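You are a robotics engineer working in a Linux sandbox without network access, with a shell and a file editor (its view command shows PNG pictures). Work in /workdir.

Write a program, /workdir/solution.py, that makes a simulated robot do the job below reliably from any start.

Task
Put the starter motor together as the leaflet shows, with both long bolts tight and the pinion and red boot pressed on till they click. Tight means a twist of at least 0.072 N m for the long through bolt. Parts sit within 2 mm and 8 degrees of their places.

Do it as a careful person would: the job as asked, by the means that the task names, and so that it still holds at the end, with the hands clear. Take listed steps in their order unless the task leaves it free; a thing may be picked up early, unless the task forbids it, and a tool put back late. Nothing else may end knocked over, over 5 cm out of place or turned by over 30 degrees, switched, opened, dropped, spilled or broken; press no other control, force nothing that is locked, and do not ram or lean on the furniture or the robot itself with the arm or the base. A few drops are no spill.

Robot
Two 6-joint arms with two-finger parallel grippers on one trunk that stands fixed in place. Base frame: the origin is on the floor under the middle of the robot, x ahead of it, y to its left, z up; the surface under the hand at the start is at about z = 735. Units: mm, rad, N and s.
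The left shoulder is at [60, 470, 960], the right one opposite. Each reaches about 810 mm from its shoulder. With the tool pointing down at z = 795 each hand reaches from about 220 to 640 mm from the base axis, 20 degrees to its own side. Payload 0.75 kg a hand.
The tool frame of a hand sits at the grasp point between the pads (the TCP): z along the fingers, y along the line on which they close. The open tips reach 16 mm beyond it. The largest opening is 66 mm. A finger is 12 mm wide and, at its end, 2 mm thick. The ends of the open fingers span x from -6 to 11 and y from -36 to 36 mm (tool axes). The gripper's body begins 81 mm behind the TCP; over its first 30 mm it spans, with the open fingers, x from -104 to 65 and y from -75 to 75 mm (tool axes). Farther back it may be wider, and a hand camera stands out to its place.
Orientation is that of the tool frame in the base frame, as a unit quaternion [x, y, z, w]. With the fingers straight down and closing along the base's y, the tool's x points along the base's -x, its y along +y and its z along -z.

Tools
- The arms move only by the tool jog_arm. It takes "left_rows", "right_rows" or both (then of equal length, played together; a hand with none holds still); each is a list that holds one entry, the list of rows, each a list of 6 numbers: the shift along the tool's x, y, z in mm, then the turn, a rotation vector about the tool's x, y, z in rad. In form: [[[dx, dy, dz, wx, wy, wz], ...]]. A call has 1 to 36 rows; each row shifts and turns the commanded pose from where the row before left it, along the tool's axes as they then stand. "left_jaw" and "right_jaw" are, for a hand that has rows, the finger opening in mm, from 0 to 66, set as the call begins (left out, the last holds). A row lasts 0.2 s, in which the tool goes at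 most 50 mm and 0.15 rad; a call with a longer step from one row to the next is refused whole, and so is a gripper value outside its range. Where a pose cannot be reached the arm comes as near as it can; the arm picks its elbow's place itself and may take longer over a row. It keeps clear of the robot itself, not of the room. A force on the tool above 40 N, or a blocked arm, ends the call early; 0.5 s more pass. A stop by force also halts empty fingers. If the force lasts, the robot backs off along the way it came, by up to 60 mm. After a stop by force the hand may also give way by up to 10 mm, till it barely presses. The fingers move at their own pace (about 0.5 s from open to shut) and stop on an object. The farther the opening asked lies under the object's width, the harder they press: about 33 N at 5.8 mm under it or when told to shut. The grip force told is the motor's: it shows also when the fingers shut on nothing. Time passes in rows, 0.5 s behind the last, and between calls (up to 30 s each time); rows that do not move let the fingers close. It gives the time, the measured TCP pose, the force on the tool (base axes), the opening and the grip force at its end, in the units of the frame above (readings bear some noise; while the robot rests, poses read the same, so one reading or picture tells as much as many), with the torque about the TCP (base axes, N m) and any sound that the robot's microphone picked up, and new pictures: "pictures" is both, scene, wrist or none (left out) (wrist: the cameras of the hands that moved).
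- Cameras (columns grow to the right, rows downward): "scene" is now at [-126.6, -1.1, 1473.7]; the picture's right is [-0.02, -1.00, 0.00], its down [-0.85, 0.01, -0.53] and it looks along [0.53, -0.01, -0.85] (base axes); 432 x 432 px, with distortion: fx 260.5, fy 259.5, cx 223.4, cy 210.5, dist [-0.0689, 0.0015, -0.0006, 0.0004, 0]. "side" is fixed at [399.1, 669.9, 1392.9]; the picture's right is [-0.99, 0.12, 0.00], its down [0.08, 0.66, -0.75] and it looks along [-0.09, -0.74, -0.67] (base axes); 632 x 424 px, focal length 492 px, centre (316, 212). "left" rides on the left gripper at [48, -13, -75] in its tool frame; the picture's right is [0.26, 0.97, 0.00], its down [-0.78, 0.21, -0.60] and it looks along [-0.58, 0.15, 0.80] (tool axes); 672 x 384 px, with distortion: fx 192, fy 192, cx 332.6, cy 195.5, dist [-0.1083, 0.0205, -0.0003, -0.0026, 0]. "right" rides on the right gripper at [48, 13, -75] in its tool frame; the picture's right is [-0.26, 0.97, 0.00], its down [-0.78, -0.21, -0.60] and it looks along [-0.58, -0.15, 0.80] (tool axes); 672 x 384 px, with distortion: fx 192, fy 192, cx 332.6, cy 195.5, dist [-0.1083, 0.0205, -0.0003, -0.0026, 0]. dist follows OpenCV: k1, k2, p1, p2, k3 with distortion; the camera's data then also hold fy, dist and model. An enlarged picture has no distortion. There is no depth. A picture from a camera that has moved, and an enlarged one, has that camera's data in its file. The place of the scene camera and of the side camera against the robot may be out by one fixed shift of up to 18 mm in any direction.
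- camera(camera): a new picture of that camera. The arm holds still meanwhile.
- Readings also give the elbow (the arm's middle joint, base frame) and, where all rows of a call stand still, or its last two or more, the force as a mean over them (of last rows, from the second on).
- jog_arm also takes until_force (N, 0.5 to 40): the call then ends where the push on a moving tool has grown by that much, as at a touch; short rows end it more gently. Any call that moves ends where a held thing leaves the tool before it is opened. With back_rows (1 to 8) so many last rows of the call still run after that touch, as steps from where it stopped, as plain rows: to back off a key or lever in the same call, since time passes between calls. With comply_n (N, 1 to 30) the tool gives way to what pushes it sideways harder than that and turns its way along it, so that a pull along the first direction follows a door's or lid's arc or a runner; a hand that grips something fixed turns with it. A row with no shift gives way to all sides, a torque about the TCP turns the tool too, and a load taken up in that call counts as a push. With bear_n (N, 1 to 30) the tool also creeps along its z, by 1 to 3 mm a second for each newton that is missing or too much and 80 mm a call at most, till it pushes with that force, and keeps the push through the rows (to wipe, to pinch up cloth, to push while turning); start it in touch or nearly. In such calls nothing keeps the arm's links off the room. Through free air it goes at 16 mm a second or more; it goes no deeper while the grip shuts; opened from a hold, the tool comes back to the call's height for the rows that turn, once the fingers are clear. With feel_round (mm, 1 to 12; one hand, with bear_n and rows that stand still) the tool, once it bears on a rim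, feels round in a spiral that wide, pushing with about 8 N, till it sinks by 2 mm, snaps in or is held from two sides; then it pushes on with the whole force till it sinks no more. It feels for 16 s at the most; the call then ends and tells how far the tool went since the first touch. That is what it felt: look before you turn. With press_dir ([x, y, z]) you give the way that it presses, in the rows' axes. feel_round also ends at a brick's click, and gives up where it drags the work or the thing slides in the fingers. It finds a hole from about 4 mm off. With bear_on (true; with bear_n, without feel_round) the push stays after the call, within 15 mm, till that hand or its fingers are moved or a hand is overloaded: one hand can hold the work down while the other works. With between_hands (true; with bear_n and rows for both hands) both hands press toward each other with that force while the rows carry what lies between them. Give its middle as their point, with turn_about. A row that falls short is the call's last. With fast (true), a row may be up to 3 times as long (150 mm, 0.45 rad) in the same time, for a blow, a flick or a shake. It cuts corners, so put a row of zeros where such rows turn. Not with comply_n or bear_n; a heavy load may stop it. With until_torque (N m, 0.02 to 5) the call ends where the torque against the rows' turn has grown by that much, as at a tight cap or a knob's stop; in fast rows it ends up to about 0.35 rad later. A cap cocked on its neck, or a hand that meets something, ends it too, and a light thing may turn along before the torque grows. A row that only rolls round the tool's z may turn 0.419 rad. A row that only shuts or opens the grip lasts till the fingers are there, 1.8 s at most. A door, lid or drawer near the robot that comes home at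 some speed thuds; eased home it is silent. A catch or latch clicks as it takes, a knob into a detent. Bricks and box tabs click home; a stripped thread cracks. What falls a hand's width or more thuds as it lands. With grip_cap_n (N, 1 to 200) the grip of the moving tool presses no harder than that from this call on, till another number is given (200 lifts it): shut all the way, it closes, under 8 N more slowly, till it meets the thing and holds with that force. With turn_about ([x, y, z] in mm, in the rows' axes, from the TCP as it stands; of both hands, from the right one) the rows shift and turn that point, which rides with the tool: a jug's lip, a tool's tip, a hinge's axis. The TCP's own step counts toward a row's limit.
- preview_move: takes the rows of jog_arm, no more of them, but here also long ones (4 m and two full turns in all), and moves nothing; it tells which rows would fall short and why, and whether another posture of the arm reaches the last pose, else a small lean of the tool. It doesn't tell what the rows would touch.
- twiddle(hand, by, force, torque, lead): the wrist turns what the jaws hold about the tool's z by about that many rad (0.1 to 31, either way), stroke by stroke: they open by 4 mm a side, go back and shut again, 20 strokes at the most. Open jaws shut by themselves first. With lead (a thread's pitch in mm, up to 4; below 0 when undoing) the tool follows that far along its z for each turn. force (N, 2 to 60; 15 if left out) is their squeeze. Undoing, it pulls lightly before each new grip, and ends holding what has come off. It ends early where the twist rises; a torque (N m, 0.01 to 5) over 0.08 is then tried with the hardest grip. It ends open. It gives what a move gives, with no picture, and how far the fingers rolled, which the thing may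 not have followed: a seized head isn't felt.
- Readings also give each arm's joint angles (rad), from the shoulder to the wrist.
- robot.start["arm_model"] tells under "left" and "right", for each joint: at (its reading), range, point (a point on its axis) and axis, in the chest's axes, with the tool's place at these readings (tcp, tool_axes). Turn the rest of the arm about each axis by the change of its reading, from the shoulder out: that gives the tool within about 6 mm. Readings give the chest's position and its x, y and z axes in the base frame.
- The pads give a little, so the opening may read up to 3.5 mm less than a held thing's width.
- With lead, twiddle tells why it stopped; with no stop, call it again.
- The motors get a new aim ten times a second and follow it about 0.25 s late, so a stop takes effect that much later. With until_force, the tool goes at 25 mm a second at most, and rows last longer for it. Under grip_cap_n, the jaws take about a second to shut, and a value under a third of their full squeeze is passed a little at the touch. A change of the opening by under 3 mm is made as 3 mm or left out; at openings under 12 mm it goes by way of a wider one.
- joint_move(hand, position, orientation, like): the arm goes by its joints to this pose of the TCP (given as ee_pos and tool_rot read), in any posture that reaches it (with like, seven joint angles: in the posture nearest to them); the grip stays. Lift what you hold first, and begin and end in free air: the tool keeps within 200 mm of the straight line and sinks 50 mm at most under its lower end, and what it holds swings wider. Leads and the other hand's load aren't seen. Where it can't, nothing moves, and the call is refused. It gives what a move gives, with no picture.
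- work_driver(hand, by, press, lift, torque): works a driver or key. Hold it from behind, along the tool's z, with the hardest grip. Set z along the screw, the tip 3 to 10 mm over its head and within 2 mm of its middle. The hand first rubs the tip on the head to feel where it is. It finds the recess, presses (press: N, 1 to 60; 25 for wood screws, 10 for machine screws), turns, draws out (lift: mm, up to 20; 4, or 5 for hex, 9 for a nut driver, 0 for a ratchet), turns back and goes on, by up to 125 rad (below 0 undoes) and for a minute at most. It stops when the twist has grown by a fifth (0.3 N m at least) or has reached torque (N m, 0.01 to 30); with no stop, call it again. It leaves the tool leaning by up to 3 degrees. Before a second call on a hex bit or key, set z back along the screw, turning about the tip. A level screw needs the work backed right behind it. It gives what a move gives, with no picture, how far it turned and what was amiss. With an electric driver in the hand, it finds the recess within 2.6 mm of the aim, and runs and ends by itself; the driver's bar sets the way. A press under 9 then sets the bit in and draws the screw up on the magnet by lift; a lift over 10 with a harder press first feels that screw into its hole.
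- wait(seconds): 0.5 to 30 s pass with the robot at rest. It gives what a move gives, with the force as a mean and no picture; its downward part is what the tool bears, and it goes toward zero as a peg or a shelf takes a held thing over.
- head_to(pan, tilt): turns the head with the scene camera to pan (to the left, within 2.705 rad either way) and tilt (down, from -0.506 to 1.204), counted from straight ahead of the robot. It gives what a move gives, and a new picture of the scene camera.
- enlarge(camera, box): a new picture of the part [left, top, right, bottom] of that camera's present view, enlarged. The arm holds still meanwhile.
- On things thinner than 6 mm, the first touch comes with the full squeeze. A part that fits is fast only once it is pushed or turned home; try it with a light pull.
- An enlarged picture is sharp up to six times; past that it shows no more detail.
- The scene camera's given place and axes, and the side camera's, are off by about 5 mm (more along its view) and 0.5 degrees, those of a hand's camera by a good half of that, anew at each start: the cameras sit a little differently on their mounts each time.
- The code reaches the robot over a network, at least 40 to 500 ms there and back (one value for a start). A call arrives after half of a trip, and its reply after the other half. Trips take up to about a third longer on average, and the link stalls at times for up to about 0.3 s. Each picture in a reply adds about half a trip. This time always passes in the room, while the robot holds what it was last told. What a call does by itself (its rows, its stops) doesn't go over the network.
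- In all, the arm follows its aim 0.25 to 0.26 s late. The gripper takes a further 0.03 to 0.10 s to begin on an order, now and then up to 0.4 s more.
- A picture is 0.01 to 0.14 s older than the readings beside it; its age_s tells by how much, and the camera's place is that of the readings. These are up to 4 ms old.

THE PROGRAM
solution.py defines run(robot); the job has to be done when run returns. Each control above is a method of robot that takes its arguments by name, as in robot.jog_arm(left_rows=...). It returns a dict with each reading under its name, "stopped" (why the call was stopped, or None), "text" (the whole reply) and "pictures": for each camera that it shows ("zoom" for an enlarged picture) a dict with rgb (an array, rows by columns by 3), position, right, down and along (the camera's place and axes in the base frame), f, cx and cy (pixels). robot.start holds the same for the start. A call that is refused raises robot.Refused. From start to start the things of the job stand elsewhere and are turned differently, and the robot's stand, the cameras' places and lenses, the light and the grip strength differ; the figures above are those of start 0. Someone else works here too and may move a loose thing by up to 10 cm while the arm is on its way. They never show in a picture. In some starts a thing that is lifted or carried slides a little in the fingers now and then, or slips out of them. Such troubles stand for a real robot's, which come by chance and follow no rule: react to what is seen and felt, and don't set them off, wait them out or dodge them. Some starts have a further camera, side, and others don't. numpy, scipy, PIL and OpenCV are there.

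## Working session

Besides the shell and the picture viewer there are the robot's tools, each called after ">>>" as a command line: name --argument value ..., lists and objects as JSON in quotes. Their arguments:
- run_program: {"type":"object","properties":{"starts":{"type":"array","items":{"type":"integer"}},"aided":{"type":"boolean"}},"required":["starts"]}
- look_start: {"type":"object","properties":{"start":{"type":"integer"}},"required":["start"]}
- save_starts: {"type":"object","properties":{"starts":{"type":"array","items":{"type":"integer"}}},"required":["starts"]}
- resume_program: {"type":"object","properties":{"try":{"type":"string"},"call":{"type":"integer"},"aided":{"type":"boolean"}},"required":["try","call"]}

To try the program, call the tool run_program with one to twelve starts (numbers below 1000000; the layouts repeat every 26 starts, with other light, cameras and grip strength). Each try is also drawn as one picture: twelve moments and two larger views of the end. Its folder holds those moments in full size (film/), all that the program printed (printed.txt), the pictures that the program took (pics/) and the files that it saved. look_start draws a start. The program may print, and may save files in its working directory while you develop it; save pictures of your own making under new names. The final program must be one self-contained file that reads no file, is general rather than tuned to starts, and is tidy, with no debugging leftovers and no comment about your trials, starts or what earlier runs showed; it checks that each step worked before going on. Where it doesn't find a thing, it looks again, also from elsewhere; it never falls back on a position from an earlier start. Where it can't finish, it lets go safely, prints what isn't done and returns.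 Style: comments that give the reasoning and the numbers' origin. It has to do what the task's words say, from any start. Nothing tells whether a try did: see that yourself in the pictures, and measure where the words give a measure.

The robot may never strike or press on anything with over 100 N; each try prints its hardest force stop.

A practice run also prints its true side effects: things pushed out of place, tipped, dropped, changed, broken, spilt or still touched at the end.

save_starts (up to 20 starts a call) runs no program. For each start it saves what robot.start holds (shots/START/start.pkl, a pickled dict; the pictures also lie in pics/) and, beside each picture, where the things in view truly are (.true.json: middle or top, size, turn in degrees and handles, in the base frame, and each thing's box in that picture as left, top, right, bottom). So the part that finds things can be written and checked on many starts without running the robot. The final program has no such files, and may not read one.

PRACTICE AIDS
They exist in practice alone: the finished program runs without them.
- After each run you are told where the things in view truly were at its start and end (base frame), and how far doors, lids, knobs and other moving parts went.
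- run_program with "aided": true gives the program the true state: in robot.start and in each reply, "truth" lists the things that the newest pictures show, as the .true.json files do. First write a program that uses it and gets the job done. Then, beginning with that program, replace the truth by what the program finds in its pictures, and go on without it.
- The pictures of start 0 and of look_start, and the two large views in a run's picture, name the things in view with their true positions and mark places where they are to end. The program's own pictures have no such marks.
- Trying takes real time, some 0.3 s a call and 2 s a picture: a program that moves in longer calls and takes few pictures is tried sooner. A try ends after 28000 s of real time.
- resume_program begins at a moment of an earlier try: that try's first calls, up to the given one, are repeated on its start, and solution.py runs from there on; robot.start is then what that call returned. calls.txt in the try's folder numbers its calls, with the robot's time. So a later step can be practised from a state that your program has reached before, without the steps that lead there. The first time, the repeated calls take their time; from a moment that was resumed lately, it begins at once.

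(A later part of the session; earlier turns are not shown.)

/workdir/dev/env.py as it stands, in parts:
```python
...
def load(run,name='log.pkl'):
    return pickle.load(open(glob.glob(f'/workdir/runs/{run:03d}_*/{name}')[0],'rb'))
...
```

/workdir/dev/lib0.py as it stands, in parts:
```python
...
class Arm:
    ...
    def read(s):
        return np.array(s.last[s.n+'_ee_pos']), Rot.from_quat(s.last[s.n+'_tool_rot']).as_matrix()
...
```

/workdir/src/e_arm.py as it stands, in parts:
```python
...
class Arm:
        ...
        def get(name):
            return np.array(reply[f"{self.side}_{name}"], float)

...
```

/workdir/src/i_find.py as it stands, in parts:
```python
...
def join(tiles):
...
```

>>> run_program --starts '[174,175,176,177,178,179,180,181,159,163,164,173]' --aided true

```text
start 174: the program ran to its end; ended at 2043 s after 996 calls; force stops 4, the hardest at 46 N; side effects: none; picture: runs/065_start174/film.png
truly, at the start (base frame, mm): starter end bracket middle [412.0, 70.0, 756.0], turned -90.0 degrees; ball bearing middle [355.0, 170.0, 756.0], turned -90.0 degrees; brown brush holder middle [355.0, 245.0, 758.0], turned -90.0 degrees; carbon brush middle [386.0, 176.0, 751.0], turned 59.0 degrees; carbon brush middle [445.0, 192.0, 751.0], turned 42.0 degrees; starter armature middle [470.0, 361.0, 795.0], turned -51.0 degrees; red seal ring middle [355.0, 325.0, 754.0], turned -90.0 degrees; black magnet housing middle [515.0, 253.0, 773.0], turned 112.0 degrees; brass shim middle [355.0, -25.0, 754.0], turned -90.0 degrees; starter nose cover middle [516.0, -35.0, 756.0], turned -147.0 degrees; long through bolt middle [485.0, -135.0, 782.0], turned -90.0 degrees; long through bolt middle [485.0, -185.0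, 782.0], turned -90.0 degrees; steel pinion middle [324.0, 100.0, 751.0], turned -87.0 degrees; red terminal boot middle [561.0, 34.0, 742.0], turned -98.0 degrees; green cross screwdriver middle [280.0, -80.0, 760.0], turned -90.0 degrees; starter parts board middle [385.0, 70.0, 765.0], turned -90.0 degrees
truly, at the end (base frame, mm): starter end bracket middle [401.0, 77.0, 756.0], turned -95.0 degrees; ball bearing middle [399.0, 77.0, 756.0], turned -81.0 degrees; brown brush holder middle [399.0, 77.0, 763.0], turned -94.0 degrees; carbon brush middle [398.0, 62.0, 766.0], turned 86.0 degrees; carbon brush middle [401.0, 91.0, 766.0], turned 86.0 degrees; starter armature middle [398.0, 77.0, 798.0], turned -92.0 degrees; red seal ring middle [399.0, 76.0, 757.0], turned -126.0 degrees; black magnet housing middle [398.0, 77.0, 787.0], turned 83.0 degrees; brass shim middle [399.0, 77.0, 813.0], turned -82.0 degrees; starter nose cover middle [398.0, 76.0, 822.0], turned -95.0 degrees; long through bolt middle [402.0, 111.0, 788.0], turned -113.0 degrees; long through bolt middle [396.0, 43.0, 788.0], turned -150.0 degrees; steel pinion middle [398.0, 77.0, 842.0], turned -100.0 degrees; red terminal boot middle [359.0, 80.0, 765.0], turned -35.0 degrees; red patch lead middle [514.0, -545.0, 737.0]; yellow patch lead middle [514.0, -415.0, 737.0]
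Setback: the boot is not where it was.
Setback: the boot does not click.
DONE
cpu 364

start 175: the program ran to its end; ended at 1818 s after 991 calls; force stops 3, the hardest at 47 N; side effects: none; picture: runs/065_start175/film.png
truly, at the start (base frame, mm): starter end bracket middle [357.0, -22.0, 756.0], turned -90.0 degrees; ball bearing middle [300.0, 79.0, 756.0], turned -90.0 degrees; brown brush holder middle [301.0, 154.0, 758.0], turned -90.0 degrees; carbon brush middle [495.0, 25.0, 741.0], turned 148.0 degrees; carbon brush middle [401.0, 153.0, 751.0], turned 38.0 degrees; starter armature middle [447.0, 146.0, 795.0], turned 91.0 degrees; red seal ring middle [302.0, 234.0, 754.0], turned -90.0 degrees; black magnet housing middle [382.0, 244.0, 773.0], turned 30.0 degrees; brass shim middle [299.0, -116.0, 754.0], turned -90.0 degrees; starter nose cover middle [325.0, -206.0, 756.0], turned -179.0 degrees; long through bolt middle [428.0, -227.0, 782.0], turned -90.0 degrees; long through bolt middle [428.0, -277.0, 782.0], turned -90.0 degrees; steel pinion middle [385.0, -89.0, 751.0], turned -176.0 degrees; red terminal boot middle [353.0, 53.0, 752.0], turned 176.0 degrees; green cross screwdriver middle [223.0, -170.0, 760.0], turned -90.0 degrees; starter parts board middle [330.0, -21.0, 765.0], turned -90.0 degrees
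truly, at the end (base frame, mm): starter end bracket middle [356.0, -53.0, 756.0], turned -126.0 degrees; ball bearing middle [354.0, -52.0, 756.0], turned -97.0 degrees; brown brush holder middle [354.0, -52.0, 763.0], turned -125.0 degrees; carbon brush middle [346.0, -64.0, 766.0], turned 55.0 degrees; carbon brush middle [363.0, -40.0, 766.0], turned -125.0 degrees; starter armature middle [354.0, -52.0, 798.0], turned 32.0 degrees; red seal ring middle [354.0, -52.0, 757.0], turned -156.0 degrees; black magnet housing middle [354.0, -51.0, 787.0], turned 13.0 degrees; brass shim middle [354.0, -51.0, 813.0], turned -121.0 degrees; starter nose cover middle [353.0, -51.0, 822.0], turned -126.0 degrees; long through bolt middle [374.0, -24.0, 788.0], turned 94.0 degrees; long through bolt middle [334.0, -79.0, 788.0], turned 162.0 degrees; steel pinion middle [354.0, -52.0, 842.0], turned 163.0 degrees; red terminal boot middle [322.0, -28.0, 765.0], turned 111.0 degrees; yellow patch lead middle [464.0, -515.0, 737.0]; orange work shirt middle [539.0, 495.0, 781.0], its own corners (two of the hem, then the upper outer ends) [[499.0, 535.0, 737.0], [433.0, 460.0, 737.0], [555.0, 435.0, 736.0], [463.0, 601.0, 736.0]], the middle of its top edge [540.0, 497.0, 737.0], 12% lying open
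DONE
cpu 334

start 176: the program ran to its end; ended at 1855 s after 974 calls; force stops 0; side effects: none; picture: runs/065_start176/film.png
truly, at the start (base frame, mm): starter end bracket middle [362.0, -80.0, 756.0], turned -90.0 degrees; ball bearing middle [305.0, 20.0, 756.0], turned -90.0 degrees; brown brush holder middle [305.0, 95.0, 758.0], turned -90.0 degrees; carbon brush middle [534.0, -167.0, 741.0], turned -47.0 degrees; carbon brush middle [395.0, 105.0, 751.0], turned -54.0 degrees; starter armature middle [545.0, 48.0, 753.0], turned -49.0 degrees; red seal ring middle [305.0, 175.0, 754.0], turned -90.0 degrees; black magnet housing middle [476.0, 154.0, 773.0], turned 0.0 degrees; brass shim middle [305.0, -175.0, 754.0], turned -90.0 degrees; starter nose cover middle [355.0, -249.0, 756.0], turned -122.0 degrees; long through bolt middle [435.0, -285.0, 782.0], turned -90.0 degrees; long through bolt middle [435.0, -335.0, 782.0], turned -90.0 degrees; steel pinion middle [510.0, -49.0, 741.0], turned 116.0 degrees; red terminal boot middle [396.0, -142.0, 752.0], turned 172.0 degrees; starter parts board middle [335.0, -80.0, 765.0], turned -90.0 degrees; yellow plug middle [559.0, -529.0, 741.0], turned -90.0 degrees
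truly, at the end (base frame, mm): starter end bracket middle [363.0, -98.0, 756.0], turned -118.0 degrees; ball bearing middle [361.0, -97.0, 756.0], turned -143.0 degrees; brown brush holder middle [361.0, -97.0, 763.0], turned -117.0 degrees; carbon brush middle [355.0, -110.0, 766.0], turned -117.0 degrees; carbon brush middle [368.0, -83.0, 766.0], turned -117.0 degrees; starter armature middle [361.0, -97.0, 798.0], turned 168.0 degrees; red seal ring middle [361.0, -97.0, 757.0], turned -163.0 degrees; black magnet housing middle [361.0, -97.0, 787.0], turned -6.0 degrees; brass shim middle [361.0, -97.0, 813.0], turned -88.0 degrees; starter nose cover middle [362.0, -97.0, 822.0], turned -118.0 degrees; long through bolt middle [377.0, -67.0, 788.0], turned 173.0 degrees; long through bolt middle [345.0, -127.0, 788.0], turned 116.0 degrees; steel pinion middle [361.0, -97.0, 842.0], turned 106.0 degrees; red terminal boot middle [326.0, -78.0, 765.0], turned -180.0 degrees; yellow patch lead middle [464.0, -565.0, 737.0]; orange work shirt middle [539.0, 445.0, 781.0], its own corners (two of the hem, then the upper outer ends) [[499.0, 485.0, 737.0], [433.0, 410.0, 737.0], [555.0, 385.0, 736.0], [463.0, 551.0, 736.0]], the middle of its top edge [540.0, 447.0, 737.0], 12% lying open
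DONE
cpu 297

start 177: the program ran to its end; ended at 1867 s after 968 calls; force stops 3, the hardest at 50 N; side effects: none; picture: runs/065_start177/film.png
truly, at the start (base frame, mm): starter end bracket middle [412.0, -130.0, 756.0], turned -90.0 degrees; ball bearing middle [355.0, -30.0, 756.0], turned -90.0 degrees; brown brush holder middle [355.0, 45.0, 758.0], turned -90.0 degrees; carbon brush middle [479.0, -217.0, 751.0], turned -134.0 degrees; carbon brush middle [400.0, 39.0, 751.0], turned 96.0 degrees; starter armature middle [433.0, 152.0, 795.0], turned -121.0 degrees; red seal ring middle [355.0, 125.0, 754.0], turned -90.0 degrees; black magnet housing middle [524.0, 45.0, 773.0], turned -157.0 degrees; brass shim middle [355.0, -225.0, 754.0], turned -90.0 degrees; starter nose cover middle [368.0, -284.0, 756.0], turned 2.0 degrees; long through bolt middle [485.0, -335.0, 782.0], turned -90.0 degrees; long through bolt middle [485.0, -385.0, 782.0], turned -90.0 degrees; steel pinion middle [546.0, -300.0, 741.0], turned -24.0 degrees; red terminal boot middle [484.0, -177.0, 752.0], turned -119.0 degrees; starter parts board middle [385.0, -130.0, 765.0], turned -90.0 degrees; green cross screwdriver middle [280.0, -280.0, 760.0], turned -90.0 degrees
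truly, at the end (base frame, mm): starter end bracket middle [405.0, -145.0, 756.0], turned -94.0 degrees; ball bearing middle [403.0, -145.0, 756.0], turned -112.0 degrees; brown brush holder middle [403.0, -145.0, 763.0], turned -94.0 degrees; carbon brush middle [403.0, -160.0, 766.0], turned -94.0 degrees; carbon brush middle [404.0, -130.0, 766.0], turned 86.0 degrees; starter armature middle [403.0, -145.0, 798.0], turned 131.0 degrees; red seal ring middle [403.0, -145.0, 757.0], turned -146.0 degrees; black magnet housing middle [403.0, -145.0, 787.0], turned -99.0 degrees; brass shim middle [403.0, -144.0, 813.0], turned -86.0 degrees; starter nose cover middle [403.0, -145.0, 822.0], turned 86.0 degrees; long through bolt middle [406.0, -111.0, 788.0], turned 174.0 degrees; long through bolt middle [401.0, -179.0, 788.0], turned -152.0 degrees; steel pinion middle [403.0, -145.0, 842.0], turned -3.0 degrees; red terminal boot middle [364.0, -142.0, 765.0], turned -61.0 degrees; yellow patch lead middle [514.0, -615.0, 737.0]; green cross screwdriver middle [279.0, -280.0, 760.0], turned -90.0 degrees
Setback: the boot is not where it was.
DONE
cpu 357

start 178: the program ran to its end; ended at 2441 s after 1173 calls; force stops 0; side effects: none; picture: runs/065_start178/film.png
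truly, at the start (base frame, mm): starter end bracket middle [362.0, 20.0, 756.0], turned -90.0 degrees; ball bearing middle [305.0, 120.0, 756.0], turned -90.0 degrees; brown brush holder middle [305.0, 195.0, 758.0], turned -90.0 degrees; carbon brush middle [496.0, 53.0, 741.0], turned 138.0 degrees; carbon brush middle [255.0, 244.0, 751.0], turned -153.0 degrees; starter armature middle [331.0, 345.0, 785.0], turned -107.0 degrees; red seal ring middle [305.0, 275.0, 754.0], turned -90.0 degrees; black magnet housing middle [388.0, 179.0, 773.0], turned -115.0 degrees; brass shim middle [305.0, -75.0, 754.0], turned -90.0 degrees; starter nose cover middle [331.0, -136.0, 756.0], turned -166.0 degrees; long through bolt middle [435.0, -185.0, 782.0], turned -90.0 degrees; long through bolt middle [435.0, -235.0, 782.0], turned -90.0 degrees; steel pinion middle [467.0, 3.0, 751.0], turned -106.0 degrees; red terminal boot middle [463.0, -147.0, 752.0], turned -91.0 degrees; green cross screwdriver middle [230.0, -130.0, 760.0], turned -90.0 degrees; starter parts board middle [335.0, 20.0, 765.0], turned -90.0 degrees
truly, at the end (base frame, mm): starter end bracket middle [377.0, 5.0, 756.0], turned -126.0 degrees; ball bearing middle [375.0, 6.0, 756.0], turned -108.0 degrees; brown brush holder middle [375.0, 5.0, 763.0], turned -126.0 degrees; carbon brush middle [367.0, -7.0, 766.0], turned 54.0 degrees; carbon brush middle [383.0, 17.0, 766.0], turned 55.0 degrees; starter armature middle [375.0, 6.0, 798.0], turned 127.0 degrees; red seal ring middle [375.0, 6.0, 757.0], turned -171.0 degrees; black magnet housing middle [375.0, 6.0, 787.0], turned -165.0 degrees; brass shim middle [375.0, 5.0, 813.0], turned -145.0 degrees; starter nose cover middle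 [375.0, 6.0, 822.0], turned -126.0 degrees; long through bolt middle [395.0, 33.0, 788.0], turned 127.0 degrees; long through bolt middle [356.0, -22.0, 788.0], turned 139.0 degrees; steel pinion middle [375.0, 6.0, 842.0], turned -117.0 degrees; red terminal boot middle [341.0, -217.0, 754.0], turned 115.0 degrees; yellow patch lead middle [464.0, -465.0, 737.0]; orange work shirt middle [539.0, 545.0, 781.0], its own corners (two of the hem, then the upper outer ends) [[499.0, 585.0, 737.0], [433.0, 510.0, 737.0], [555.0, 485.0, 736.0], [463.0, 651.0, 736.0]], the middle of its top edge [540.0, 547.0, 737.0], 12% lying open
Setback: the motor is not where it was.
Setback: the motor is not where it was.
Setback: the motor is not where it was.
Setback: the motor is not where it was.
Setback: the motor is not where it was.
Setback: the motor is not where it was.
Setback: the motor is not where it was.
GAVE UP fitting the boot the motor is not where it was
cpu 376

start 179: the program ran to its end; ended at 1546 s after 812 calls; force stops 0; side effects: none; picture: runs/065_start179/film.png
truly, at the start (base frame, mm): starter end bracket middle [362.0, -80.0, 756.0], turned -90.0 degrees; ball bearing middle [305.0, 20.0, 756.0], turned -90.0 degrees; brown brush holder middle [305.0, 95.0, 758.0], turned -90.0 degrees; carbon brush middle [465.0, -131.0, 751.0], turned -83.0 degrees; carbon brush middle [423.0, 177.0, 751.0], turned 108.0 degrees; starter armature middle [396.0, 110.0, 795.0], turned -147.0 degrees; red seal ring middle [305.0, 175.0, 754.0], turned -90.0 degrees; black magnet housing middle [478.0, 115.0, 773.0], turned 19.0 degrees; brass shim middle [305.0, -175.0, 754.0], turned -90.0 degrees; starter nose cover middle [315.0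, -250.0, 756.0], turned -90.0 degrees; long through bolt middle [435.0, -285.0, 782.0], turned -90.0 degrees; long through bolt middle [435.0, -335.0, 782.0], turned -90.0 degrees; steel pinion middle [503.0, -75.0, 741.0], turned -97.0 degrees; red terminal boot middle [459.0, -13.0, 752.0], turned 161.0 degrees; green cross screwdriver middle [230.0, -230.0, 760.0], turned -90.0 degrees; starter parts board middle [335.0, -80.0, 765.0], turned -90.0 degrees
truly, at the end (base frame, mm): starter end bracket middle [363.0, -81.0, 756.0], turned -93.0 degrees; ball bearing middle [361.0, -81.0, 756.0], turned -111.0 degrees; brown brush holder middle [361.0, -81.0, 763.0], turned -94.0 degrees; carbon brush middle [361.0, -95.0, 766.0], turned -94.0 degrees; starter armature middle [361.0, -81.0, 798.0], turned 157.0 degrees; red seal ring middle [361.0, -81.0, 757.0], turned -138.0 degrees; black magnet housing middle [361.0, -81.0, 787.0], turned 32.0 degrees; brass shim middle [320.0, -176.0, 746.0], turned -128.0 degrees; starter nose cover middle [316.0, -259.0, 756.0], turned -102.0 degrees; long through bolt middle [434.0, -286.0, 782.0], turned -90.0 degrees; long through bolt middle [434.0, -336.0, 782.0], turned -90.0 degrees; steel pinion middle [503.0, -75.0, 741.0], turned -97.0 degrees; red terminal boot middle [458.0, -14.0, 753.0], turned -130.0 degrees; yellow patch lead middle [464.0, -565.0, 737.0]; orange work shirt middle [539.0, 445.0, 781.0], its own corners (two of the hem, then the upper outer ends) [[499.0, 485.0, 737.0], [433.0, 410.0, 737.0], [555.0, 385.0, 736.0], [463.0, 551.0, 736.0]], the middle of its top edge [540.0, 447.0, 737.0], 12% lying open; yellow plug middle [559.0, -529.0, 741.0], turned -90.0 degrees
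Setback: the right arm stopped: stopped in row 5 (right hand): the held thing left the tool; the commanded pose is now the measured one.
Setback: the right arm stopped: stopped in row 4 (right hand): the held thing left the tool; the commanded pose is now the measured one.
Setback: there is no way to take hold of the shim.
Setback: there is no way to take hold of the shim.
Setback: there is no way to take hold of the shim.
Setback: there is no way to take hold of the shim.
GAVE UP fitting the shim there is no way to take hold of the shim
cpu 346

start 180: the program ran to its end; ended at 1992 s after 1041 calls; force stops 6, the hardest at 51 N; side effects: none; picture: runs/065_start180/film.png
truly, at the start (base frame, mm): starter end bracket middle [347.0, -129.0, 756.0], turned -91.0 degrees; ball bearing middle [293.0, -28.0, 756.0], turned -91.0 degrees; brown brush holder middle [295.0, 47.0, 758.0], turned -91.0 degrees; carbon brush middle [404.0, -59.0, 751.0], turned -33.0 degrees; carbon brush middle [405.0, -6.0, 751.0], turned -160.0 degrees; starter armature middle [379.0, 59.0, 795.0], turned 28.0 degrees; red seal ring middle [297.0, 127.0, 754.0], turned -91.0 degrees; black magnet housing middle [456.0, 117.0, 773.0], turned 172.0 degrees; brass shim middle [288.0, -223.0, 754.0], turned -91.0 degrees; starter nose cover middle [296.0, -298.0, 756.0], turned -91.0 degrees; long through bolt middle [415.0, -336.0, 782.0], turned -91.0 degrees; long through bolt middle [413.0, -386.0, 782.0], turned -91.0 degrees; steel pinion middle [360.0, -63.0, 751.0], turned -99.0 degrees; red terminal boot middle [515.0, -110.0, 742.0], turned 61.0 degrees; starter parts board middle [320.0, -129.0, 765.0], turned -91.0 degrees; starter leaflet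 middle [681.0, -107.0, 868.0], turned -92.0 degrees
truly, at the end (base frame, mm): starter end bracket middle [278.0, -131.0, 756.0], turned -131.0 degrees; ball bearing middle [277.0, -129.0, 756.0], turned -146.0 degrees; brown brush holder middle [277.0, -129.0, 763.0], turned -131.0 degrees; carbon brush middle [268.0, -140.0, 766.0], turned -131.0 degrees; carbon brush middle [287.0, -118.0, 766.0], turned -131.0 degrees; starter armature middle [276.0, -129.0, 798.0], turned 21.0 degrees; red seal ring middle [277.0, -129.0, 757.0], turned -84.0 degrees; black magnet housing middle [277.0, -129.0, 787.0], turned 66.0 degrees; brass shim middle [277.0, -129.0, 813.0], turned -110.0 degrees; starter nose cover middle [276.0, -129.0, 822.0], turned -131.0 degrees; long through bolt middle [299.0, -104.0, 788.0], turned 136.0 degrees; long through bolt middle [254.0, -155.0, 788.0], turned -163.0 degrees; steel pinion middle [276.0, -129.0, 842.0], turned -113.0 degrees; red terminal boot middle [247.0, -103.0, 765.0], turned 44.0 degrees; yellow patch lead middle [464.0, -615.0, 737.0]; orange work shirt middle [539.0, 395.0, 781.0], its own corners (two of the hem, then the upper outer ends) [[499.0, 435.0, 737.0], [433.0, 360.0, 737.0], [555.0, 335.0, 736.0], [463.0, 501.0, 736.0]], the middle of its top edge [540.0, 397.0, 737.0], 12% lying open
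Setback: the boot does not click.
Setback: the boot does not click.
Setback: the right hand has met something.
Setback: the right arm stopped: out of reach.
Setback: the motor is not where it was.
DONE
cpu 358

start 181: the program ran to its end; ended at 2232 s after 1131 calls; force stops 6, the hardest at 48 N; side effects: none; picture: runs/065_start181/film.png
truly, at the start (base frame, mm): starter end bracket middle [412.0, 20.0, 756.0], turned -90.0 degrees; ball bearing middle [355.0, 120.0, 756.0], turned -90.0 degrees; brown brush holder middle [355.0, 195.0, 758.0], turned -90.0 degrees; carbon brush middle [488.0, -12.0, 751.0], turned -50.0 degrees; carbon brush middle [511.0, 278.0, 751.0], turned -112.0 degrees; starter armature middle [458.0, 144.0, 795.0], turned -81.0 degrees; red seal ring middle [355.0, 275.0, 754.0], turned -90.0 degrees; black magnet housing middle [460.0, 235.0, 773.0], turned -90.0 degrees; brass shim middle [355.0, -75.0, 754.0], turned -90.0 degrees; starter nose cover middle [412.0, -164.0, 756.0], turned -138.0 degrees; long through bolt middle [485.0, -185.0, 782.0], turned -90.0 degrees; long through bolt middle [485.0, -235.0, 782.0], turned -90.0 degrees; steel pinion middle [545.0, -157.0, 741.0], turned -14.0 degrees; red terminal boot middle [507.0, -69.0, 752.0], turned 173.0 degrees; green cross screwdriver middle [280.0, -130.0, 760.0], turned -90.0 degrees; starter parts board middle [385.0, 20.0, 765.0], turned -90.0 degrees
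truly, at the end (base frame, mm): starter end bracket middle [386.0, -23.0, 756.0], turned -153.0 degrees; ball bearing middle [385.0, -21.0, 756.0], turned -168.0 degrees; brown brush holder middle [385.0, -21.0, 763.0], turned -152.0 degrees; carbon brush middle [398.0, -15.0, 766.0], turned -152.0 degrees; carbon brush middle [372.0, -28.0, 766.0], turned -152.0 degrees; starter armature middle [385.0, -21.0, 798.0], turned -161.0 degrees; red seal ring middle [385.0, -21.0, 757.0], turned 178.0 degrees; black magnet housing middle [385.0, -21.0, 787.0], turned -158.0 degrees; brass shim middle [386.0, -21.0, 813.0], turned -149.0 degrees; starter nose cover middle [385.0, -21.0, 822.0], turned -153.0 degrees; long through bolt middle [416.0, -6.0, 788.0], turned 135.0 degrees; long through bolt middle [355.0, -37.0, 788.0], turned 154.0 degrees; steel pinion middle [385.0, -21.0, 842.0], turned 41.0 degrees; red terminal boot middle [367.0, 14.0, 765.0], turned 16.0 degrees; yellow patch lead middle [514.0, -465.0, 737.0]; red patch lead middle [514.0, -595.0, 737.0]
Setback: the left arm stopped: stopped in row 4 (left hand): the held thing left the tool; the commanded pose is now the measured one.
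Setback: the boot does not click.
Setback: the boot does not click.
DONE
cpu 445

start 159: the program ran to its end; ended at 1890 s after 910 calls; force stops 0; side effects: none; picture: runs/065_start159/film.png
truly, at the start (base frame, mm): starter end bracket middle [363.0, -87.0, 756.0], turned -87.0 degrees; ball bearing middle [300.0, 10.0, 756.0], turned -87.0 degrees; brown brush holder middle [297.0, 85.0, 758.0], turned -87.0 degrees; carbon brush middle [423.0, -254.0, 751.0], turned -121.0 degrees; carbon brush middle [477.0, 228.0, 741.0], turned -155.0 degrees; starter armature middle [298.0, 248.0, 785.0], turned -62.0 degrees; red seal ring middle [292.0, 164.0, 754.0], turned -87.0 degrees; black magnet housing middle [367.0, 166.0, 773.0], turned -179.0 degrees; brass shim middle [311.0, -185.0, 754.0], turned -87.0 degrees; starter nose cover middle [324.0, -259.0, 756.0], turned -87.0 degrees; long through bolt middle [446.0, -288.0, 782.0], turned -87.0 degrees; long through bolt middle [449.0, -338.0, 782.0], turned -87.0 degrees; steel pinion middle [454.0, -147.0, 751.0], turned -36.0 degrees; red terminal boot middle [287.0, -121.0, 752.0], turned 0.0 degrees; starter parts board middle [336.0, -89.0, 765.0], turned -87.0 degrees; starter leaflet middle [643.0, -86.0, 868.0], turned -80.0 degrees
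truly, at the end (base frame, mm): starter end bracket middle [359.0, -99.0, 756.0], turned -98.0 degrees; ball bearing middle [357.0, -99.0, 756.0], turned -129.0 degrees; brown brush holder middle [357.0, -99.0, 763.0], turned -98.0 degrees; carbon brush middle [355.0, -113.0, 766.0], turned -98.0 degrees; carbon brush middle [359.0, -84.0, 766.0], turned 83.0 degrees; starter armature middle [356.0, -99.0, 798.0], turned 96.0 degrees; red seal ring middle [357.0, -99.0, 757.0], turned -146.0 degrees; black magnet housing middle [356.0, -99.0, 787.0], turned 110.0 degrees; brass shim middle [356.0, -99.0, 813.0], turned -81.0 degrees; starter nose cover middle [356.0, -99.0, 822.0], turned -98.0 degrees; long through bolt middle [362.0, -65.0, 788.0], turned 149.0 degrees; long through bolt middle [352.0, -133.0, 788.0], turned -161.0 degrees; steel pinion middle [356.0, -99.0, 842.0], turned -15.0 degrees; red terminal boot middle [317.0, -93.0, 765.0], turned 142.0 degrees; yellow patch lead middle [464.0, -565.0, 737.0]; orange work shirt middle [539.0, 445.0, 781.0], its own corners (two of the hem, then the upper outer ends) [[499.0, 485.0, 737.0], [433.0, 411.0, 737.0], [555.0, 385.0, 736.0], [463.0, 552.0, 736.0]], the middle of its top edge [540.0, 447.0, 737.0], 12% lying open
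DONE
cpu 295

start 163: the program ran to its end; ended at 2320 s after 1222 calls; force stops 21, the hardest at 54 N; side effects: none; picture: runs/065_start163/film.png
truly, at the start (base frame, mm): starter end bracket middle [362.0, -30.0, 756.0], turned -90.0 degrees; ball bearing middle [305.0, 70.0, 756.0], turned -90.0 degrees; brown brush holder middle [305.0, 145.0, 758.0], turned -90.0 degrees; carbon brush middle [510.0, 66.0, 741.0], turned 131.0 degrees; carbon brush middle [419.0, 182.0, 751.0], turned -160.0 degrees; starter armature middle [398.0, 107.0, 795.0], turned 100.0 degrees; red seal ring middle [305.0, 225.0, 754.0], turned -90.0 degrees; black magnet housing middle [462.0, 241.0, 773.0], turned -157.0 degrees; brass shim middle [305.0, -125.0, 754.0], turned -90.0 degrees; starter nose cover middle [407.0, -127.0, 756.0], turned -160.0 degrees; long through bolt middle [435.0, -235.0, 782.0], turned -90.0 degrees; long through bolt middle [435.0, -285.0, 782.0], turned -90.0 degrees; steel pinion middle [488.0, -135.0, 747.0], turned 13.0 degrees; red terminal boot middle [493.0, -38.0, 742.0], turned -94.0 degrees; green cross screwdriver middle [230.0, -180.0, 760.0], turned -90.0 degrees; starter parts board middle [335.0, -30.0, 765.0], turned -90.0 degrees
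truly, at the end (base frame, mm): starter end bracket middle [367.0, -46.0, 756.0], turned -144.0 degrees; ball bearing middle [366.0, -44.0, 756.0], turned -164.0 degrees; brown brush holder middle [366.0, -44.0, 763.0], turned -143.0 degrees; carbon brush middle [354.0, -52.0, 766.0], turned 38.0 degrees; carbon brush middle [378.0, -35.0, 766.0], turned 38.0 degrees; starter armature middle [366.0, -44.0, 798.0], turned 28.0 degrees; red seal ring middle [366.0, -44.0, 757.0], turned -178.0 degrees; black magnet housing middle [366.0, -44.0, 787.0], turned 144.0 degrees; brass shim middle [366.0, -44.0, 813.0], turned -145.0 degrees; starter nose cover middle [367.0, -44.0, 822.0], turned -144.0 degrees; long through bolt middle [393.0, -24.0, 788.0], turned 105.0 degrees; long through bolt middle [338.0, -64.0, 788.0], turned 115.0 degrees; steel pinion middle [366.0, -44.0, 842.0], turned 137.0 degrees; red terminal boot middle [342.0, -11.0, 766.0], turned 49.0 degrees; yellow patch lead middle [464.0, -515.0, 737.0]; orange work shirt middle [539.0, 495.0, 781.0], its own corners (two of the hem, then the upper outer ends) [[499.0, 535.0, 737.0], [433.0, 460.0, 737.0], [555.0, 435.0, 736.0], [463.0, 601.0, 736.0]], the middle of its top edge [540.0, 497.0, 737.0], 12% lying open
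Setback: the brush is not where it was.
Setback: the boot does not click.
Setback: the boot does not click.
Setback: the boot does not click.
Setback: the boot does not click.
Setback: the boot does not click.
Setback: the boot does not click.
Setback: the boot does not click.
GAVE UP fitting the boot the boot does not click
cpu 381

start 164: the program ran to its end; ended at 2107 s after 1049 calls; force stops 9, the hardest at 50 N; side effects: none; picture: runs/065_start164/film.png
truly, at the start (base frame, mm): starter end bracket middle [443.0, 16.0, 756.0], turned -89.0 degrees; ball bearing middle [385.0, 115.0, 756.0], turned -89.0 degrees; brown brush holder middle [384.0, 190.0, 758.0], turned -89.0 degrees; carbon brush middle [591.0, -50.0, 741.0], turned 66.0 degrees; carbon brush middle [572.0, 283.0, 740.0], turned -13.0 degrees; starter armature middle [510.0, 210.0, 762.0], turned 176.0 degrees; red seal ring middle [382.0, 270.0, 754.0], turned -89.0 degrees; black magnet housing middle [421.0, 366.0, 763.0], turned -45.0 degrees; brass shim middle [388.0, -80.0, 754.0], turned -89.0 degrees; starter nose cover middle [399.0, -155.0, 756.0], turned -89.0 degrees; long through bolt middle [520.0, -188.0, 782.0], turned -89.0 degrees; long through bolt middle [521.0, -238.0, 782.0], turned -89.0 degrees; steel pinion middle [498.0, -54.0, 751.0], turned 176.0 degrees; red terminal boot middle [577.0, 9.0, 742.0], turned -6.0 degrees; green cross screwdriver middle [314.0, -136.0, 760.0], turned -89.0 degrees; starter parts board middle [416.0, 16.0, 765.0], turned -89.0 degrees
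truly, at the end (base frame, mm): starter end bracket middle [408.0, -13.0, 756.0], turned -149.0 degrees; ball bearing middle [407.0, -11.0, 756.0], turned 177.0 degrees; brown brush holder middle [407.0, -11.0, 763.0], turned -149.0 degrees; carbon brush middle [395.0, -19.0, 766.0], turned 31.0 degrees; carbon brush middle [420.0, -4.0, 766.0], turned 31.0 degrees; starter armature middle [407.0, -11.0, 798.0], turned -150.0 degrees; red seal ring middle [407.0, -12.0, 757.0], turned -180.0 degrees; black magnet housing middle [407.0, -11.0, 787.0], turned -97.0 degrees; brass shim middle [407.0, -11.0, 813.0], turned -142.0 degrees; starter nose cover middle [407.0, -11.0, 822.0], turned -150.0 degrees; long through bolt middle [437.0, 6.0, 788.0], turned 74.0 degrees; long through bolt middle [378.0, -29.0, 788.0], turned 163.0 degrees; steel pinion middle [407.0, -11.0, 842.0], turned -174.0 degrees; red terminal boot middle [387.0, 23.0, 765.0], turned 142.0 degrees; yellow patch lead middle [564.0, -465.0, 737.0]; red patch lead middle [564.0, -595.0, 737.0]
Setback: the boot does not click.
Setback: the boot does not click.
DONE
cpu 307

start 173: the program ran to its end; ended at 2336 s after 1172 calls; force stops 0; side effects: none; picture: runs/065_start173/film.png
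truly, at the start (base frame, mm): starter end bracket middle [412.0, -30.0, 756.0], turned -90.0 degrees; ball bearing middle [355.0, 70.0, 756.0], turned -90.0 degrees; brown brush holder middle [355.0, 145.0, 758.0], turned -90.0 degrees; carbon brush middle [439.0, -91.0, 751.0], turned 120.0 degrees; carbon brush middle [465.0, 175.0, 751.0], turned 176.0 degrees; starter armature middle [464.0, 136.0, 795.0], turned 0.0 degrees; red seal ring middle [355.0, 225.0, 754.0], turned -90.0 degrees; black magnet housing middle [372.0, 316.0, 763.0], turned -146.0 degrees; brass shim middle [355.0, -125.0, 754.0], turned -90.0 degrees; starter nose cover middle [365.0, -200.0, 756.0], turned -90.0 degrees; long through bolt middle [485.0, -235.0, 782.0], turned -90.0 degrees; long through bolt middle [485.0, -285.0, 782.0], turned -90.0 degrees; steel pinion middle [539.0, -139.0, 747.0], turned 124.0 degrees; red terminal boot middle [455.0, -157.0, 752.0], turned 126.0 degrees; green cross screwdriver middle [280.0, -180.0, 760.0], turned -90.0 degrees; starter parts board middle [385.0, -30.0, 765.0], turned -90.0 degrees
truly, at the end (base frame, mm): starter end bracket middle [381.0, -18.0, 756.0], turned -137.0 degrees; ball bearing middle [380.0, -16.0, 756.0], turned -112.0 degrees; brown brush holder middle [380.0, -16.0, 763.0], turned -139.0 degrees; carbon brush middle [368.0, -26.0, 766.0], turned 41.0 degrees; carbon brush middle [391.0, -7.0, 766.0], turned -139.0 degrees; starter armature middle [380.0, -16.0, 798.0], turned -69.0 degrees; red seal ring middle [380.0, -16.0, 757.0], turned 5.0 degrees; black magnet housing middle [380.0, -17.0, 787.0], turned 85.0 degrees; brass shim middle [380.0, -16.0, 813.0], turned -171.0 degrees; starter nose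 cover middle [380.0, -17.0, 822.0], turned -137.0 degrees; long through bolt middle [405.0, 6.0, 788.0], turned 168.0 degrees; long through bolt middle [355.0, -40.0, 788.0], turned 133.0 degrees; steel pinion middle [380.0, -16.0, 842.0], turned -121.0 degrees; red terminal boot middle [352.0, 13.0, 765.0], turned 82.0 degrees; yellow patch lead middle [514.0, -515.0, 737.0]; orange work shirt middle [589.0, 495.0, 781.0], its own corners (two of the hem, then the upper outer ends) [[549.0, 535.0, 737.0], [483.0, 460.0, 737.0], [605.0, 435.0, 736.0], [513.0, 601.0, 736.0]], the middle of its top edge [590.0, 497.0, 737.0], 12% lying open
Setback: the left arm stopped: stopped in row 9 (left hand): the held thing left the tool; the commanded pose is now the measured one.
DONE
cpu 342
```

```bash
cd /workdir && cat > dev/h7.py <<'EOF'
import pickle,sys,glob,numpy as np
np.set_printoptions(precision=1,suppress=True,linewidth=200)
def v(x): return '(%s)'%' '.join('%.1f'%a for a in x)
for s in sys.argv[2:]:
    d=pickle.load(open('/workdir/runs/%s_start%s/log.pkl'%(sys.argv[1],s),'rb')); out=[]
    calls={e['n']:e for e in d['log'] if e['tag']=='call'}; p0=None
    for e in d['log']:
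        if e['tag']!='note' or e['kind']!='boot': continue
        if e['what']=='plan' and 'roll' in e: side=e['arm']; out.append('\n  %d %s lean %.0f r%.0f:'%(e['n'],side[0],e['lean'],e['roll']))
        if e['what']=='touch': out.append('t'+v(e['off'][:3])); p0=np.array(calls[e['n']]['reply'][side+'_ee_pos'])
        if e['what']=='press':
            c=calls[e['n']]; p=np.array(c['reply'][side+'_ee_pos'])-p0
            out.append('P%d F%.0f z%.1f%s'%(e['push'],e['F'][2],p[2],'!' if c['reply']['stopped'] else '')+('*' if 'snap' in str(c['reply'].get('heard')) else ''))
            last=(p,e['F'],c['reply'][side+'_grip_width'])
        if e['what']=='inspect': out.append('[%.2f %s]'%(e['share'],v(e['off'][:3])))
    print(s,' '.join(out))
EOF
python3 dev/h7.py 065 174 175 176 177 180 181 159 163 164 173
```

```text
174 [0.71 (-0.3 0.1 2.6)] 
  943 l lean 12 r0: t(0.4 -1.7 2.0) t(-0.1 1.0 1.8) P14 F8 z-0.9 P21 F14 z-1.7 P27 F24 z-1.8 P32 F28 z-1.9 P36 F32 z-2.0 P46 F6 z-1.3! P52 F6 z-1.3! P58 F5 z-1.3! [0.64 (0.1 0.7 2.0)] 
  977 l lean 17 r0: t(-0.2 -0.9 1.4) P14 F9 z-0.6 P21 F22 z-0.9 P27 F26 z-1.0 P32 F29 z-1.1 P36 F33 z-1.2 P46 F1 z-1.1!*
175 [0.68 (0.3 -0.2 1.6)] 
  967 r lean 12 r0: t(0.6 0.9 1.5) P14 F11 z-0.9 P21 F16 z-1.2 P27 F27 z-1.3 P32 F29 z-1.4 P36 F33 z-1.4 P46 F8 z-0.2! P52 F6 z-0.2! P58 F4 z-1.4!*
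176 [0.19 (-0.0 0.7 1.8)] [0.18 (-0.3 -0.9 0.9)] [0.67 (-0.2 -0.4 1.5)] 
  958 r lean 12 r0: t(-0.1 0.2 1.2) P14 F9 z-0.2 P21 F14 z-1.4*
177 [0.71 (-0.3 -0.1 3.1)] 
  945 r lean 12 r0: t(0.1 -0.1 1.0) t(0.9 0.4 0.7) P14 F12 z-0.5 P21 F18 z-0.9 P27 F26 z-1.2 P32 F28 z-1.3 P36 F33 z-1.2 P46 F5 z-0.3! P52 F4 z-1.4!*
180 [0.71 (-0.0 -0.5 3.0)] 
  940 r lean 12 r0: t(0.0 1.2 1.6) P14 F13 z-1.7 P21 F21 z-1.7 P27 F25 z-1.8 P32 F32 z-1.9 P36 F37 z-1.9 P46 F7 z-1.3! P52 F6 z-1.4! P58 F7 z-1.4! [0.66 (0.3 -0.4 2.2)] 
  970 r lean 17 r0: t(0.7 1.0 1.1) t(0.6 1.1 0.9) P14 F12 z-0.3 P21 F22 z-1.1 P27 F28 z-1.2 P32 F29 z-1.2 P36 F38 z-1.2 P46 F6 z-1.0! P52 F8 z-0.9! P58 F7 z-1.2! [0.66 (-0.5 -0.5 1.1)] 
  1002 r lean 17 r-17: [0.69 (0.3 0.0 1.9)] 
  1024 l lean 12 r0: t(0.4 -1.6 1.3) P14 F12 z-0.8 P21 F17 z-1.6*
181 [0.72 (-0.1 -0.6 3.0)] 
  1054 l lean 17 r0: t(0.2 0.0 0.8) P14 F12 z-0.4 P21 F21 z-1.4 P27 F26 z-1.5 P32 F29 z-1.6 P36 F33 z-1.7 P46 F5 z-0.4! P52 F6 z-0.5! P58 F4 z-0.4! [0.66 (0.1 -0.3 1.6)] 
  1085 l lean 12 r0: t(-0.2 -0.2 1.4) t(0.2 -0.5 1.5) P14 F12 z-0.9 P21 F16 z-1.7 P27 F25 z-1.9 P32 F29 z-2.0 P36 F34 z-2.2 P46 F5 z-0.8! P52 F6 z-0.8! P58 F6 z-0.9! [0.66 (0.3 -0.4 1.7)] 
  1113 l lean 17 r-17: t(0.3 -1.1 2.1) P14 F12 z-0.7 P21 F18 z-1.5 P27 F26 z-2.1*
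159 [0.73 (0.1 -0.5 2.7)] 
  892 r lean 12 r0: t(0.1 0.2 0.9) t(0.2 1.7 0.7) t(0.8 0.4 2.3) P14 F7 z-2.2 P21 F18 z-3.0*
163 [0.71 (-0.7 -0.2 2.8)] 
  1027 r lean 12 r0: t(0.3 0.9 1.9) P14 F11 z-0.6 P21 F19 z-1.4 P27 F21 z-1.4 P32 F24 z-1.4 P36 F32 z-1.5 P46 F4 z-0.5! P52 F4 z-0.5! P58 F4 z-0.5! [0.69 (0.3 -0.1 1.9)] 
  1056 l lean 17 r0: t(-1.4 1.3 -0.9) t(-0.6 0.4 -1.0) P14 F13 z-0.6 P21 F19 z-1.0 P27 F25 z-1.1 P32 F30 z-1.1 P36 F33 z-1.5 P46 F3 z-0.2! P52 F3 z-0.2! P58 F2 z-0.2! [0.70 (0.2 -0.1 1.7)] 
  1084 r lean 15 r-9: t(0.1 1.2 1.4) P14 F14 z-0.6 P21 F17 z-1.2 P27 F29 z-1.3 P32 F27 z-1.3 P36 F35 z-1.4 P46 F6 z-0.4! P52 F5 z-0.6! P58 F6 z-0.7! [0.69 (0.1 -0.4 1.7)] 
  1111 l lean 15 r-9: t(1.5 -3.6 1.5) t(-0.0 1.7 1.3) t(-0.5 0.9 1.3) P14 F13 z-0.5 P21 F19 z-1.2 P27 F24 z-1.3 P32 F31 z-1.4 P36 F32 z-1.4 P46 F4 z-0.2! P52 F4 z-0.4! P58 F6 z-0.5! [0.73 (-0.1 -0.4 2.4)] 
  1148 l lean 17 r17: t(0.9 -0.5 1.6) P14 F14 z-0.6 P21 F21 z-1.3 P27 F27 z-1.5 P32 F33 z-1.6 P36 F37 z-1.7 P46 F5 z-0.6! P52 F5 z-0.9! P58 F6 z-1.1! [0.69 (0.0 0.7 2.7)] 
  1172 l lean 17 r-17: t(0.3 -0.2 1.6) P14 F14 z-0.6 P21 F19 z-1.1 P27 F26 z-1.2 P32 F31 z-1.3 P36 F37 z-1.4 P46 F2 z0.0! P52 F3 z-0.2! P58 F1 z-0.5! [0.68 (-0.7 0.2 3.0)] 
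  1196 l lean 22 r0: t(0.7 0.3 0.5) t(0.1 -0.5 0.1) P14 F14 z-0.9 P21 F22 z-1.2 P27 F26 z-1.2 P32 F32 z-1.3 P36 F36 z-1.3 P46 F4 z-0.1! P52 F7 z-1.1! P58 F7 z-1.4!
164 [0.70 (0.0 -0.2 2.0)] 
  966 l lean 17 r0: t(0.8 -0.6 1.1) t(0.7 -0.4 1.2) P14 F11 z-0.7 P21 F19 z-1.3 P27 F26 z-1.4 P32 F29 z-1.4 P36 F33 z-1.5 P46 F3 z-0.9! P52 F4 z-0.8! P58 F4 z-0.8! [0.66 (0.3 -0.4 1.7)] 
  992 l lean 12 r0: t(1.5 0.7 1.9) P14 F13 z-0.9 P21 F18 z-1.2 P27 F25 z-1.2 P32 F32 z-1.3 P36 F35 z-1.3 P46 F5 z-0.9! P52 F5 z-1.2! P58 F6 z-1.3! [0.65 (0.0 -0.3 1.5)] 
  1019 l lean 17 r-17: t(1.7 -0.6 1.5) t(-1.3 0.5 1.1) t(-0.6 -0.1 1.1) P14 F12 z-0.1 P21 F21 z-1.0 P27 F27 z-1.0 P32 F29 z-1.0 P36 F35 z-1.2 P46 F5 z-0.7! P52 F5 z-0.8! P58 F2 z-2.4!*
173 [0.73 (-0.5 0.0 2.3)] 
  1151 l lean 17 r0: t(1.1 -0.6 0.8) P14 F11 z-0.5 P21 F18 z-1.3 P27 F24 z-2.1*
```

```bash
cd /workdir && cat > dev/h8.py <<'EOF'
exec(open('/workdir/dev/env.py').read())
def v(x): return '(%s)'%' '.join('%.0f'%a for a in x)
def w(x): return '(%s)'%' '.join('%.1f'%a for a in x)
for a in sys.argv[1:]:
    run,s=a.split(':')
    d=pickle.load(open('/workdir/runs/0%s_start%s/log.pkl'%(run,s),'rb')); out=[]
    calls={e['n']:e for e in d['log'] if e['tag']=='call'}; on=False
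    for e in d['log']:
        if e['tag']=='truth' and on:
            t=[t for t in e['things'] if t[0]=='boot']
            if t and (not out or not out[-1].startswith('<')): out.append('<%s t%s>'%(t[0][1][2],t[0][3]))
        if e['tag']!='note' or e['kind']!='boot': continue
        if e['what']=='plan' and e['state']['parts'][13]['in_motor'] is not None: side=e['arm']; out.append('\n  %s%.0f r%.0f:'%(side[0],e['lean'],e.get('roll',0))); on=True; B=e['state']['parts'][0]['T'][:3,:3]
        if e['what']=='touch': r=calls[e['n']]['reply']; p0=np.array(r[side+'_ee_pos']); off=e['off'][:3]; R=Rotation.from_quat(r[side+'_tool_rot']).as_matrix(); first=True
        if e['what']=='press':
            c=calls[e['n']]; p=np.array(c['reply'][side+'_ee_pos'])-p0; snap='snap' in str(c['reply'].get('heard'))
            if first: out.append('x%s off%s'%(w((R[:,0]@B)[:2]),w((off@B)[:2]))); first=False
            if e['push'] in(21,36) or snap: out.append('F%s d%s w%.1f%s'%(v(e['F']@B),w((p@B)[:2]),c['reply'][side+'_grip_width'],'*'*snap))
    print(s,' '.join(out))
EOF
python3 dev/h8.py 65:174 65:175 65:176 65:177 65:180 65:181 65:159 65:163 65:164 65:173 63:130 63:131 63:132 63:134 63:136 63:141 63:142 63:144
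```

```text
174 
  l12 r0: <766.0 t0> x(1.0 0.0) off(-0.2 1.0) F(1 -1 14) d(-2.1 0.9) w5.0 F(2 -2 32) d(-2.1 0.7) w5.0 <766.0 t0> 
  l17 r0: <766.0 t0> x(-0.9 -0.0) off(-0.1 -0.9) F(1 0 22) d(-0.8 0.2) w5.8 F(1 2 33) d(-0.6 0.6) w5.5 F(0 -0 1) d(-0.0 0.4) w5.5*
175 
  r12 r0: <766.0 t0> x(1.0 -0.2) off(-0.1 1.1) F(1 1 16) d(-1.1 -1.7) w4.3 F(0 2 33) d(-1.3 -1.7) w4.7 F(-0 2 4) d(-0.2 -2.0) w4.3*
176 
  r12 r0: <766.0 t0> x(1.0 -0.1) off(-0.1 0.1) F(1 3 14) d(-0.3 -1.2) w5.0*
177 
  r12 r0: <766.0 t0> x(1.0 0.1) off(0.9 0.5) F(0 1 18) d(-0.9 -0.4) w5.3 F(2 3 33) d(-1.2 -1.1) w5.3 F(-1 0 4) d(-0.3 -0.9) w5.3*
180 
  r12 r0: <766.0 t0> x(1.0 -0.1) off(-0.7 1.0) F(-0 4 21) d(-0.8 -1.8) w5.7 F(-1 7 37) d(-0.8 -2.2) w5.7 <766.0 t0> 
  r17 r0: <766.0 t0> x(-0.9 -0.1) off(-0.2 1.3) F(-0 1 22) d(-1.1 -0.9) w5.5 F(0 4 38) d(-1.2 -1.2) w5.2 <766.0 t0> 
  r17 r-17: <766.0 t0> 
  l12 r0: <766.0 t0> x(1.0 -0.1) off(1.4 -0.9) F(-1 -1 17) d(-0.9 0.4) w5.7*
181 
  l17 r0: <766.0 t0> x(-0.9 -0.1) off(0.1 0.2) F(3 -0 21) d(-0.9 0.1) w6.0 F(2 0 33) d(-1.0 -0.0) w6.0 <766.0 t0> 
  l12 r0: <766.0 t0> x(0.9 -0.2) off(0.5 -0.1) F(-1 1 16) d(-1.6 0.5) w5.6 F(5 1 34) d(-1.6 1.1) w5.6 <766.0 t0> 
  l17 r-17: <766.0 t0> x(0.0 -1.0) off(1.1 -0.3) F(0 -0 18) d(-1.7 0.1) w3.6 F(4 1 26) d(-1.8 0.1) w2.8*
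159 
  r12 r0: <766.0 t0> x(1.0 -0.1) off(0.8 0.5) F(3 4 18) d(-1.6 -1.7) w5.5*
163 
  r12 r0: <766.0 t0> x(1.0 0.1) off(-0.6 0.8) F(-1 -1 19) d(-1.4 -0.9) w4.0 F(-1 3 32) d(-1.1 -1.4) w3.8 <766.0 t0> 
  l17 r0: <766.0 t0> x(-0.9 0.1) off(-0.7 -0.2) F(4 -1 19) d(-2.2 0.7) w5.1 F(6 -1 33) d(-3.0 0.8) w5.2 <766.0 t0> 
  r15 r-9: <766.0 t0> x(0.9 -0.4) off(-0.9 0.8) F(2 -4 17) d(-2.0 -0.5) w5.8 F(-0 0 35) d(-1.9 -0.9) w5.5 <766.0 t0> 
  l15 r-9: <766.0 t0> x(1.0 0.1) off(-1.0 0.2) F(-0 -1 19) d(-1.4 -0.6) w4.8 F(-1 1 32) d(-2.1 -0.6) w4.6 <766.0 t0> 
  l17 r17: <766.0 t0> x(-0.1 1.0) off(0.9 0.4) F(-1 -1 21) d(-2.4 0.4) w3.8 F(3 -1 37) d(-3.3 0.0) w2.9 <766.0 t0> 
  l17 r-17: <766.0 t0> x(-0.1 -1.0) off(0.4 0.1) F(-1 0 19) d(-1.9 0.5) w3.8 F(3 -0 37) d(-2.3 0.7) w2.9 <766.0 t0> 
  l22 r0: <766.0 t0> x(-0.9 -0.3) off(0.5 -0.2) F(1 0 22) d(-1.3 0.6) w5.8 F(5 -1 36) d(-1.6 0.8) w6.0
164 
  l17 r0: <766.0 t0> x(-1.0 0.1) off(0.7 0.4) F(3 1 19) d(-2.0 0.2) w4.9 F(5 2 33) d(-2.1 0.9) w4.9 <766.0 t0> 
  l12 r0: <766.0 t0> x(0.9 -0.3) off(0.2 1.6) F(2 0 18) d(-2.3 -0.0) w5.1 F(4 1 35) d(-2.5 0.5) w5.1 <766.0 t0> 
  l17 r-17: <766.0 t0> x(-0.1 -1.0) off(-0.3 -0.6) F(-2 0 21) d(-2.1 0.6) w3.8 F(2 -0 35) d(-2.8 0.9) w3.2 F(-1 0 1) d(-3.0 -0.1) w7.0*
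173 
  l17 r0: <766.0 t0> x(-0.9 -0.1) off(1.1 0.4) F(-2 -0 17) d(-0.5 -0.2) w4.2 F(0 -1 24) d(-1.2 -0.1) w4.2*
130 
  r17 r0: <766.0 t0> x(0.9 -0.4) off(0.4 -0.3) F(4 8 17) d(-0.3 -0.1) w0.0* <765.0 t0>
131 
  r12 r0: <766.0 t0> x(1.0 0.1) off(1.1 2.5) F(-0 -1 17) d(0.2 0.1) w0.0 F(-1 -2 24) d(0.0 -0.8) w0.0* <765.0 t0>
132 
  l17 r0: <766.0 t0> x(0.9 0.4) off(1.7 -0.8) F(1 -1 19) d(-2.0 0.3) w0.0 F(4 -5 27) d(-2.1 1.2) w0.0 
  l17 r0: <766.0 t0> x(0.9 0.4) off(0.1 -0.8) F(3 -3 20) d(-2.4 0.1) w0.0 F(4 -5 23) d(-2.7 1.0) w0.0 
  r12 r0: <766.0 t0> x(1.0 -0.1) off(0.0 0.4) F(3 6 19) d(-0.2 -0.5) w0.0* <765.0 t0>
134 
  l17 r0: <766.0 t0> x(0.9 -0.2) off(1.1 2.2) F(-2 -3 17) d(-1.4 0.8) w0.0 F(-1 -1 27) d(-1.0 0.2) w0.0* <765.0 t0>
136 
  l12 r0: <766.0 t0> x(1.0 0.0) off(1.3 -3.0) F(0 -3 17) d(-1.1 -1.0) w0.0 F(-2 -2 32) d(-9.9 6.7) w0.0 
  l17 r0: <766.0 t0> x(0.9 0.3) off(1.9 -1.9) F(1 -3 20) d(-2.0 0.1) w0.0 F(2 -4 36) d(-2.1 0.2) w0.0 F(0 0 4) d(-4.2 0.6) w0.0* <765.0 t0>
141 
  l12 r0: <766.0 t0> x(1.0 -0.0) off(1.3 -1.3) F(3 -1 18) d(0.0 1.0) w0.0* <765.0 t0>
142 
  l17 r0: <766.0 t0> x(1.0 0.2) off(0.9 0.1) F(2 -0 17) d(-0.3 0.2) w0.0* <765.0 t0>
144 
  r12 r0: <766.0 t0> 
  r17 r0: <766.0 t0> x(0.9 -0.2) off(0.3 1.0) F(2 2 19) d(-1.3 -0.6) w0.0 F(1 4 25) d(-0.3 -1.1) w0.0* <765.0 t0>
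```

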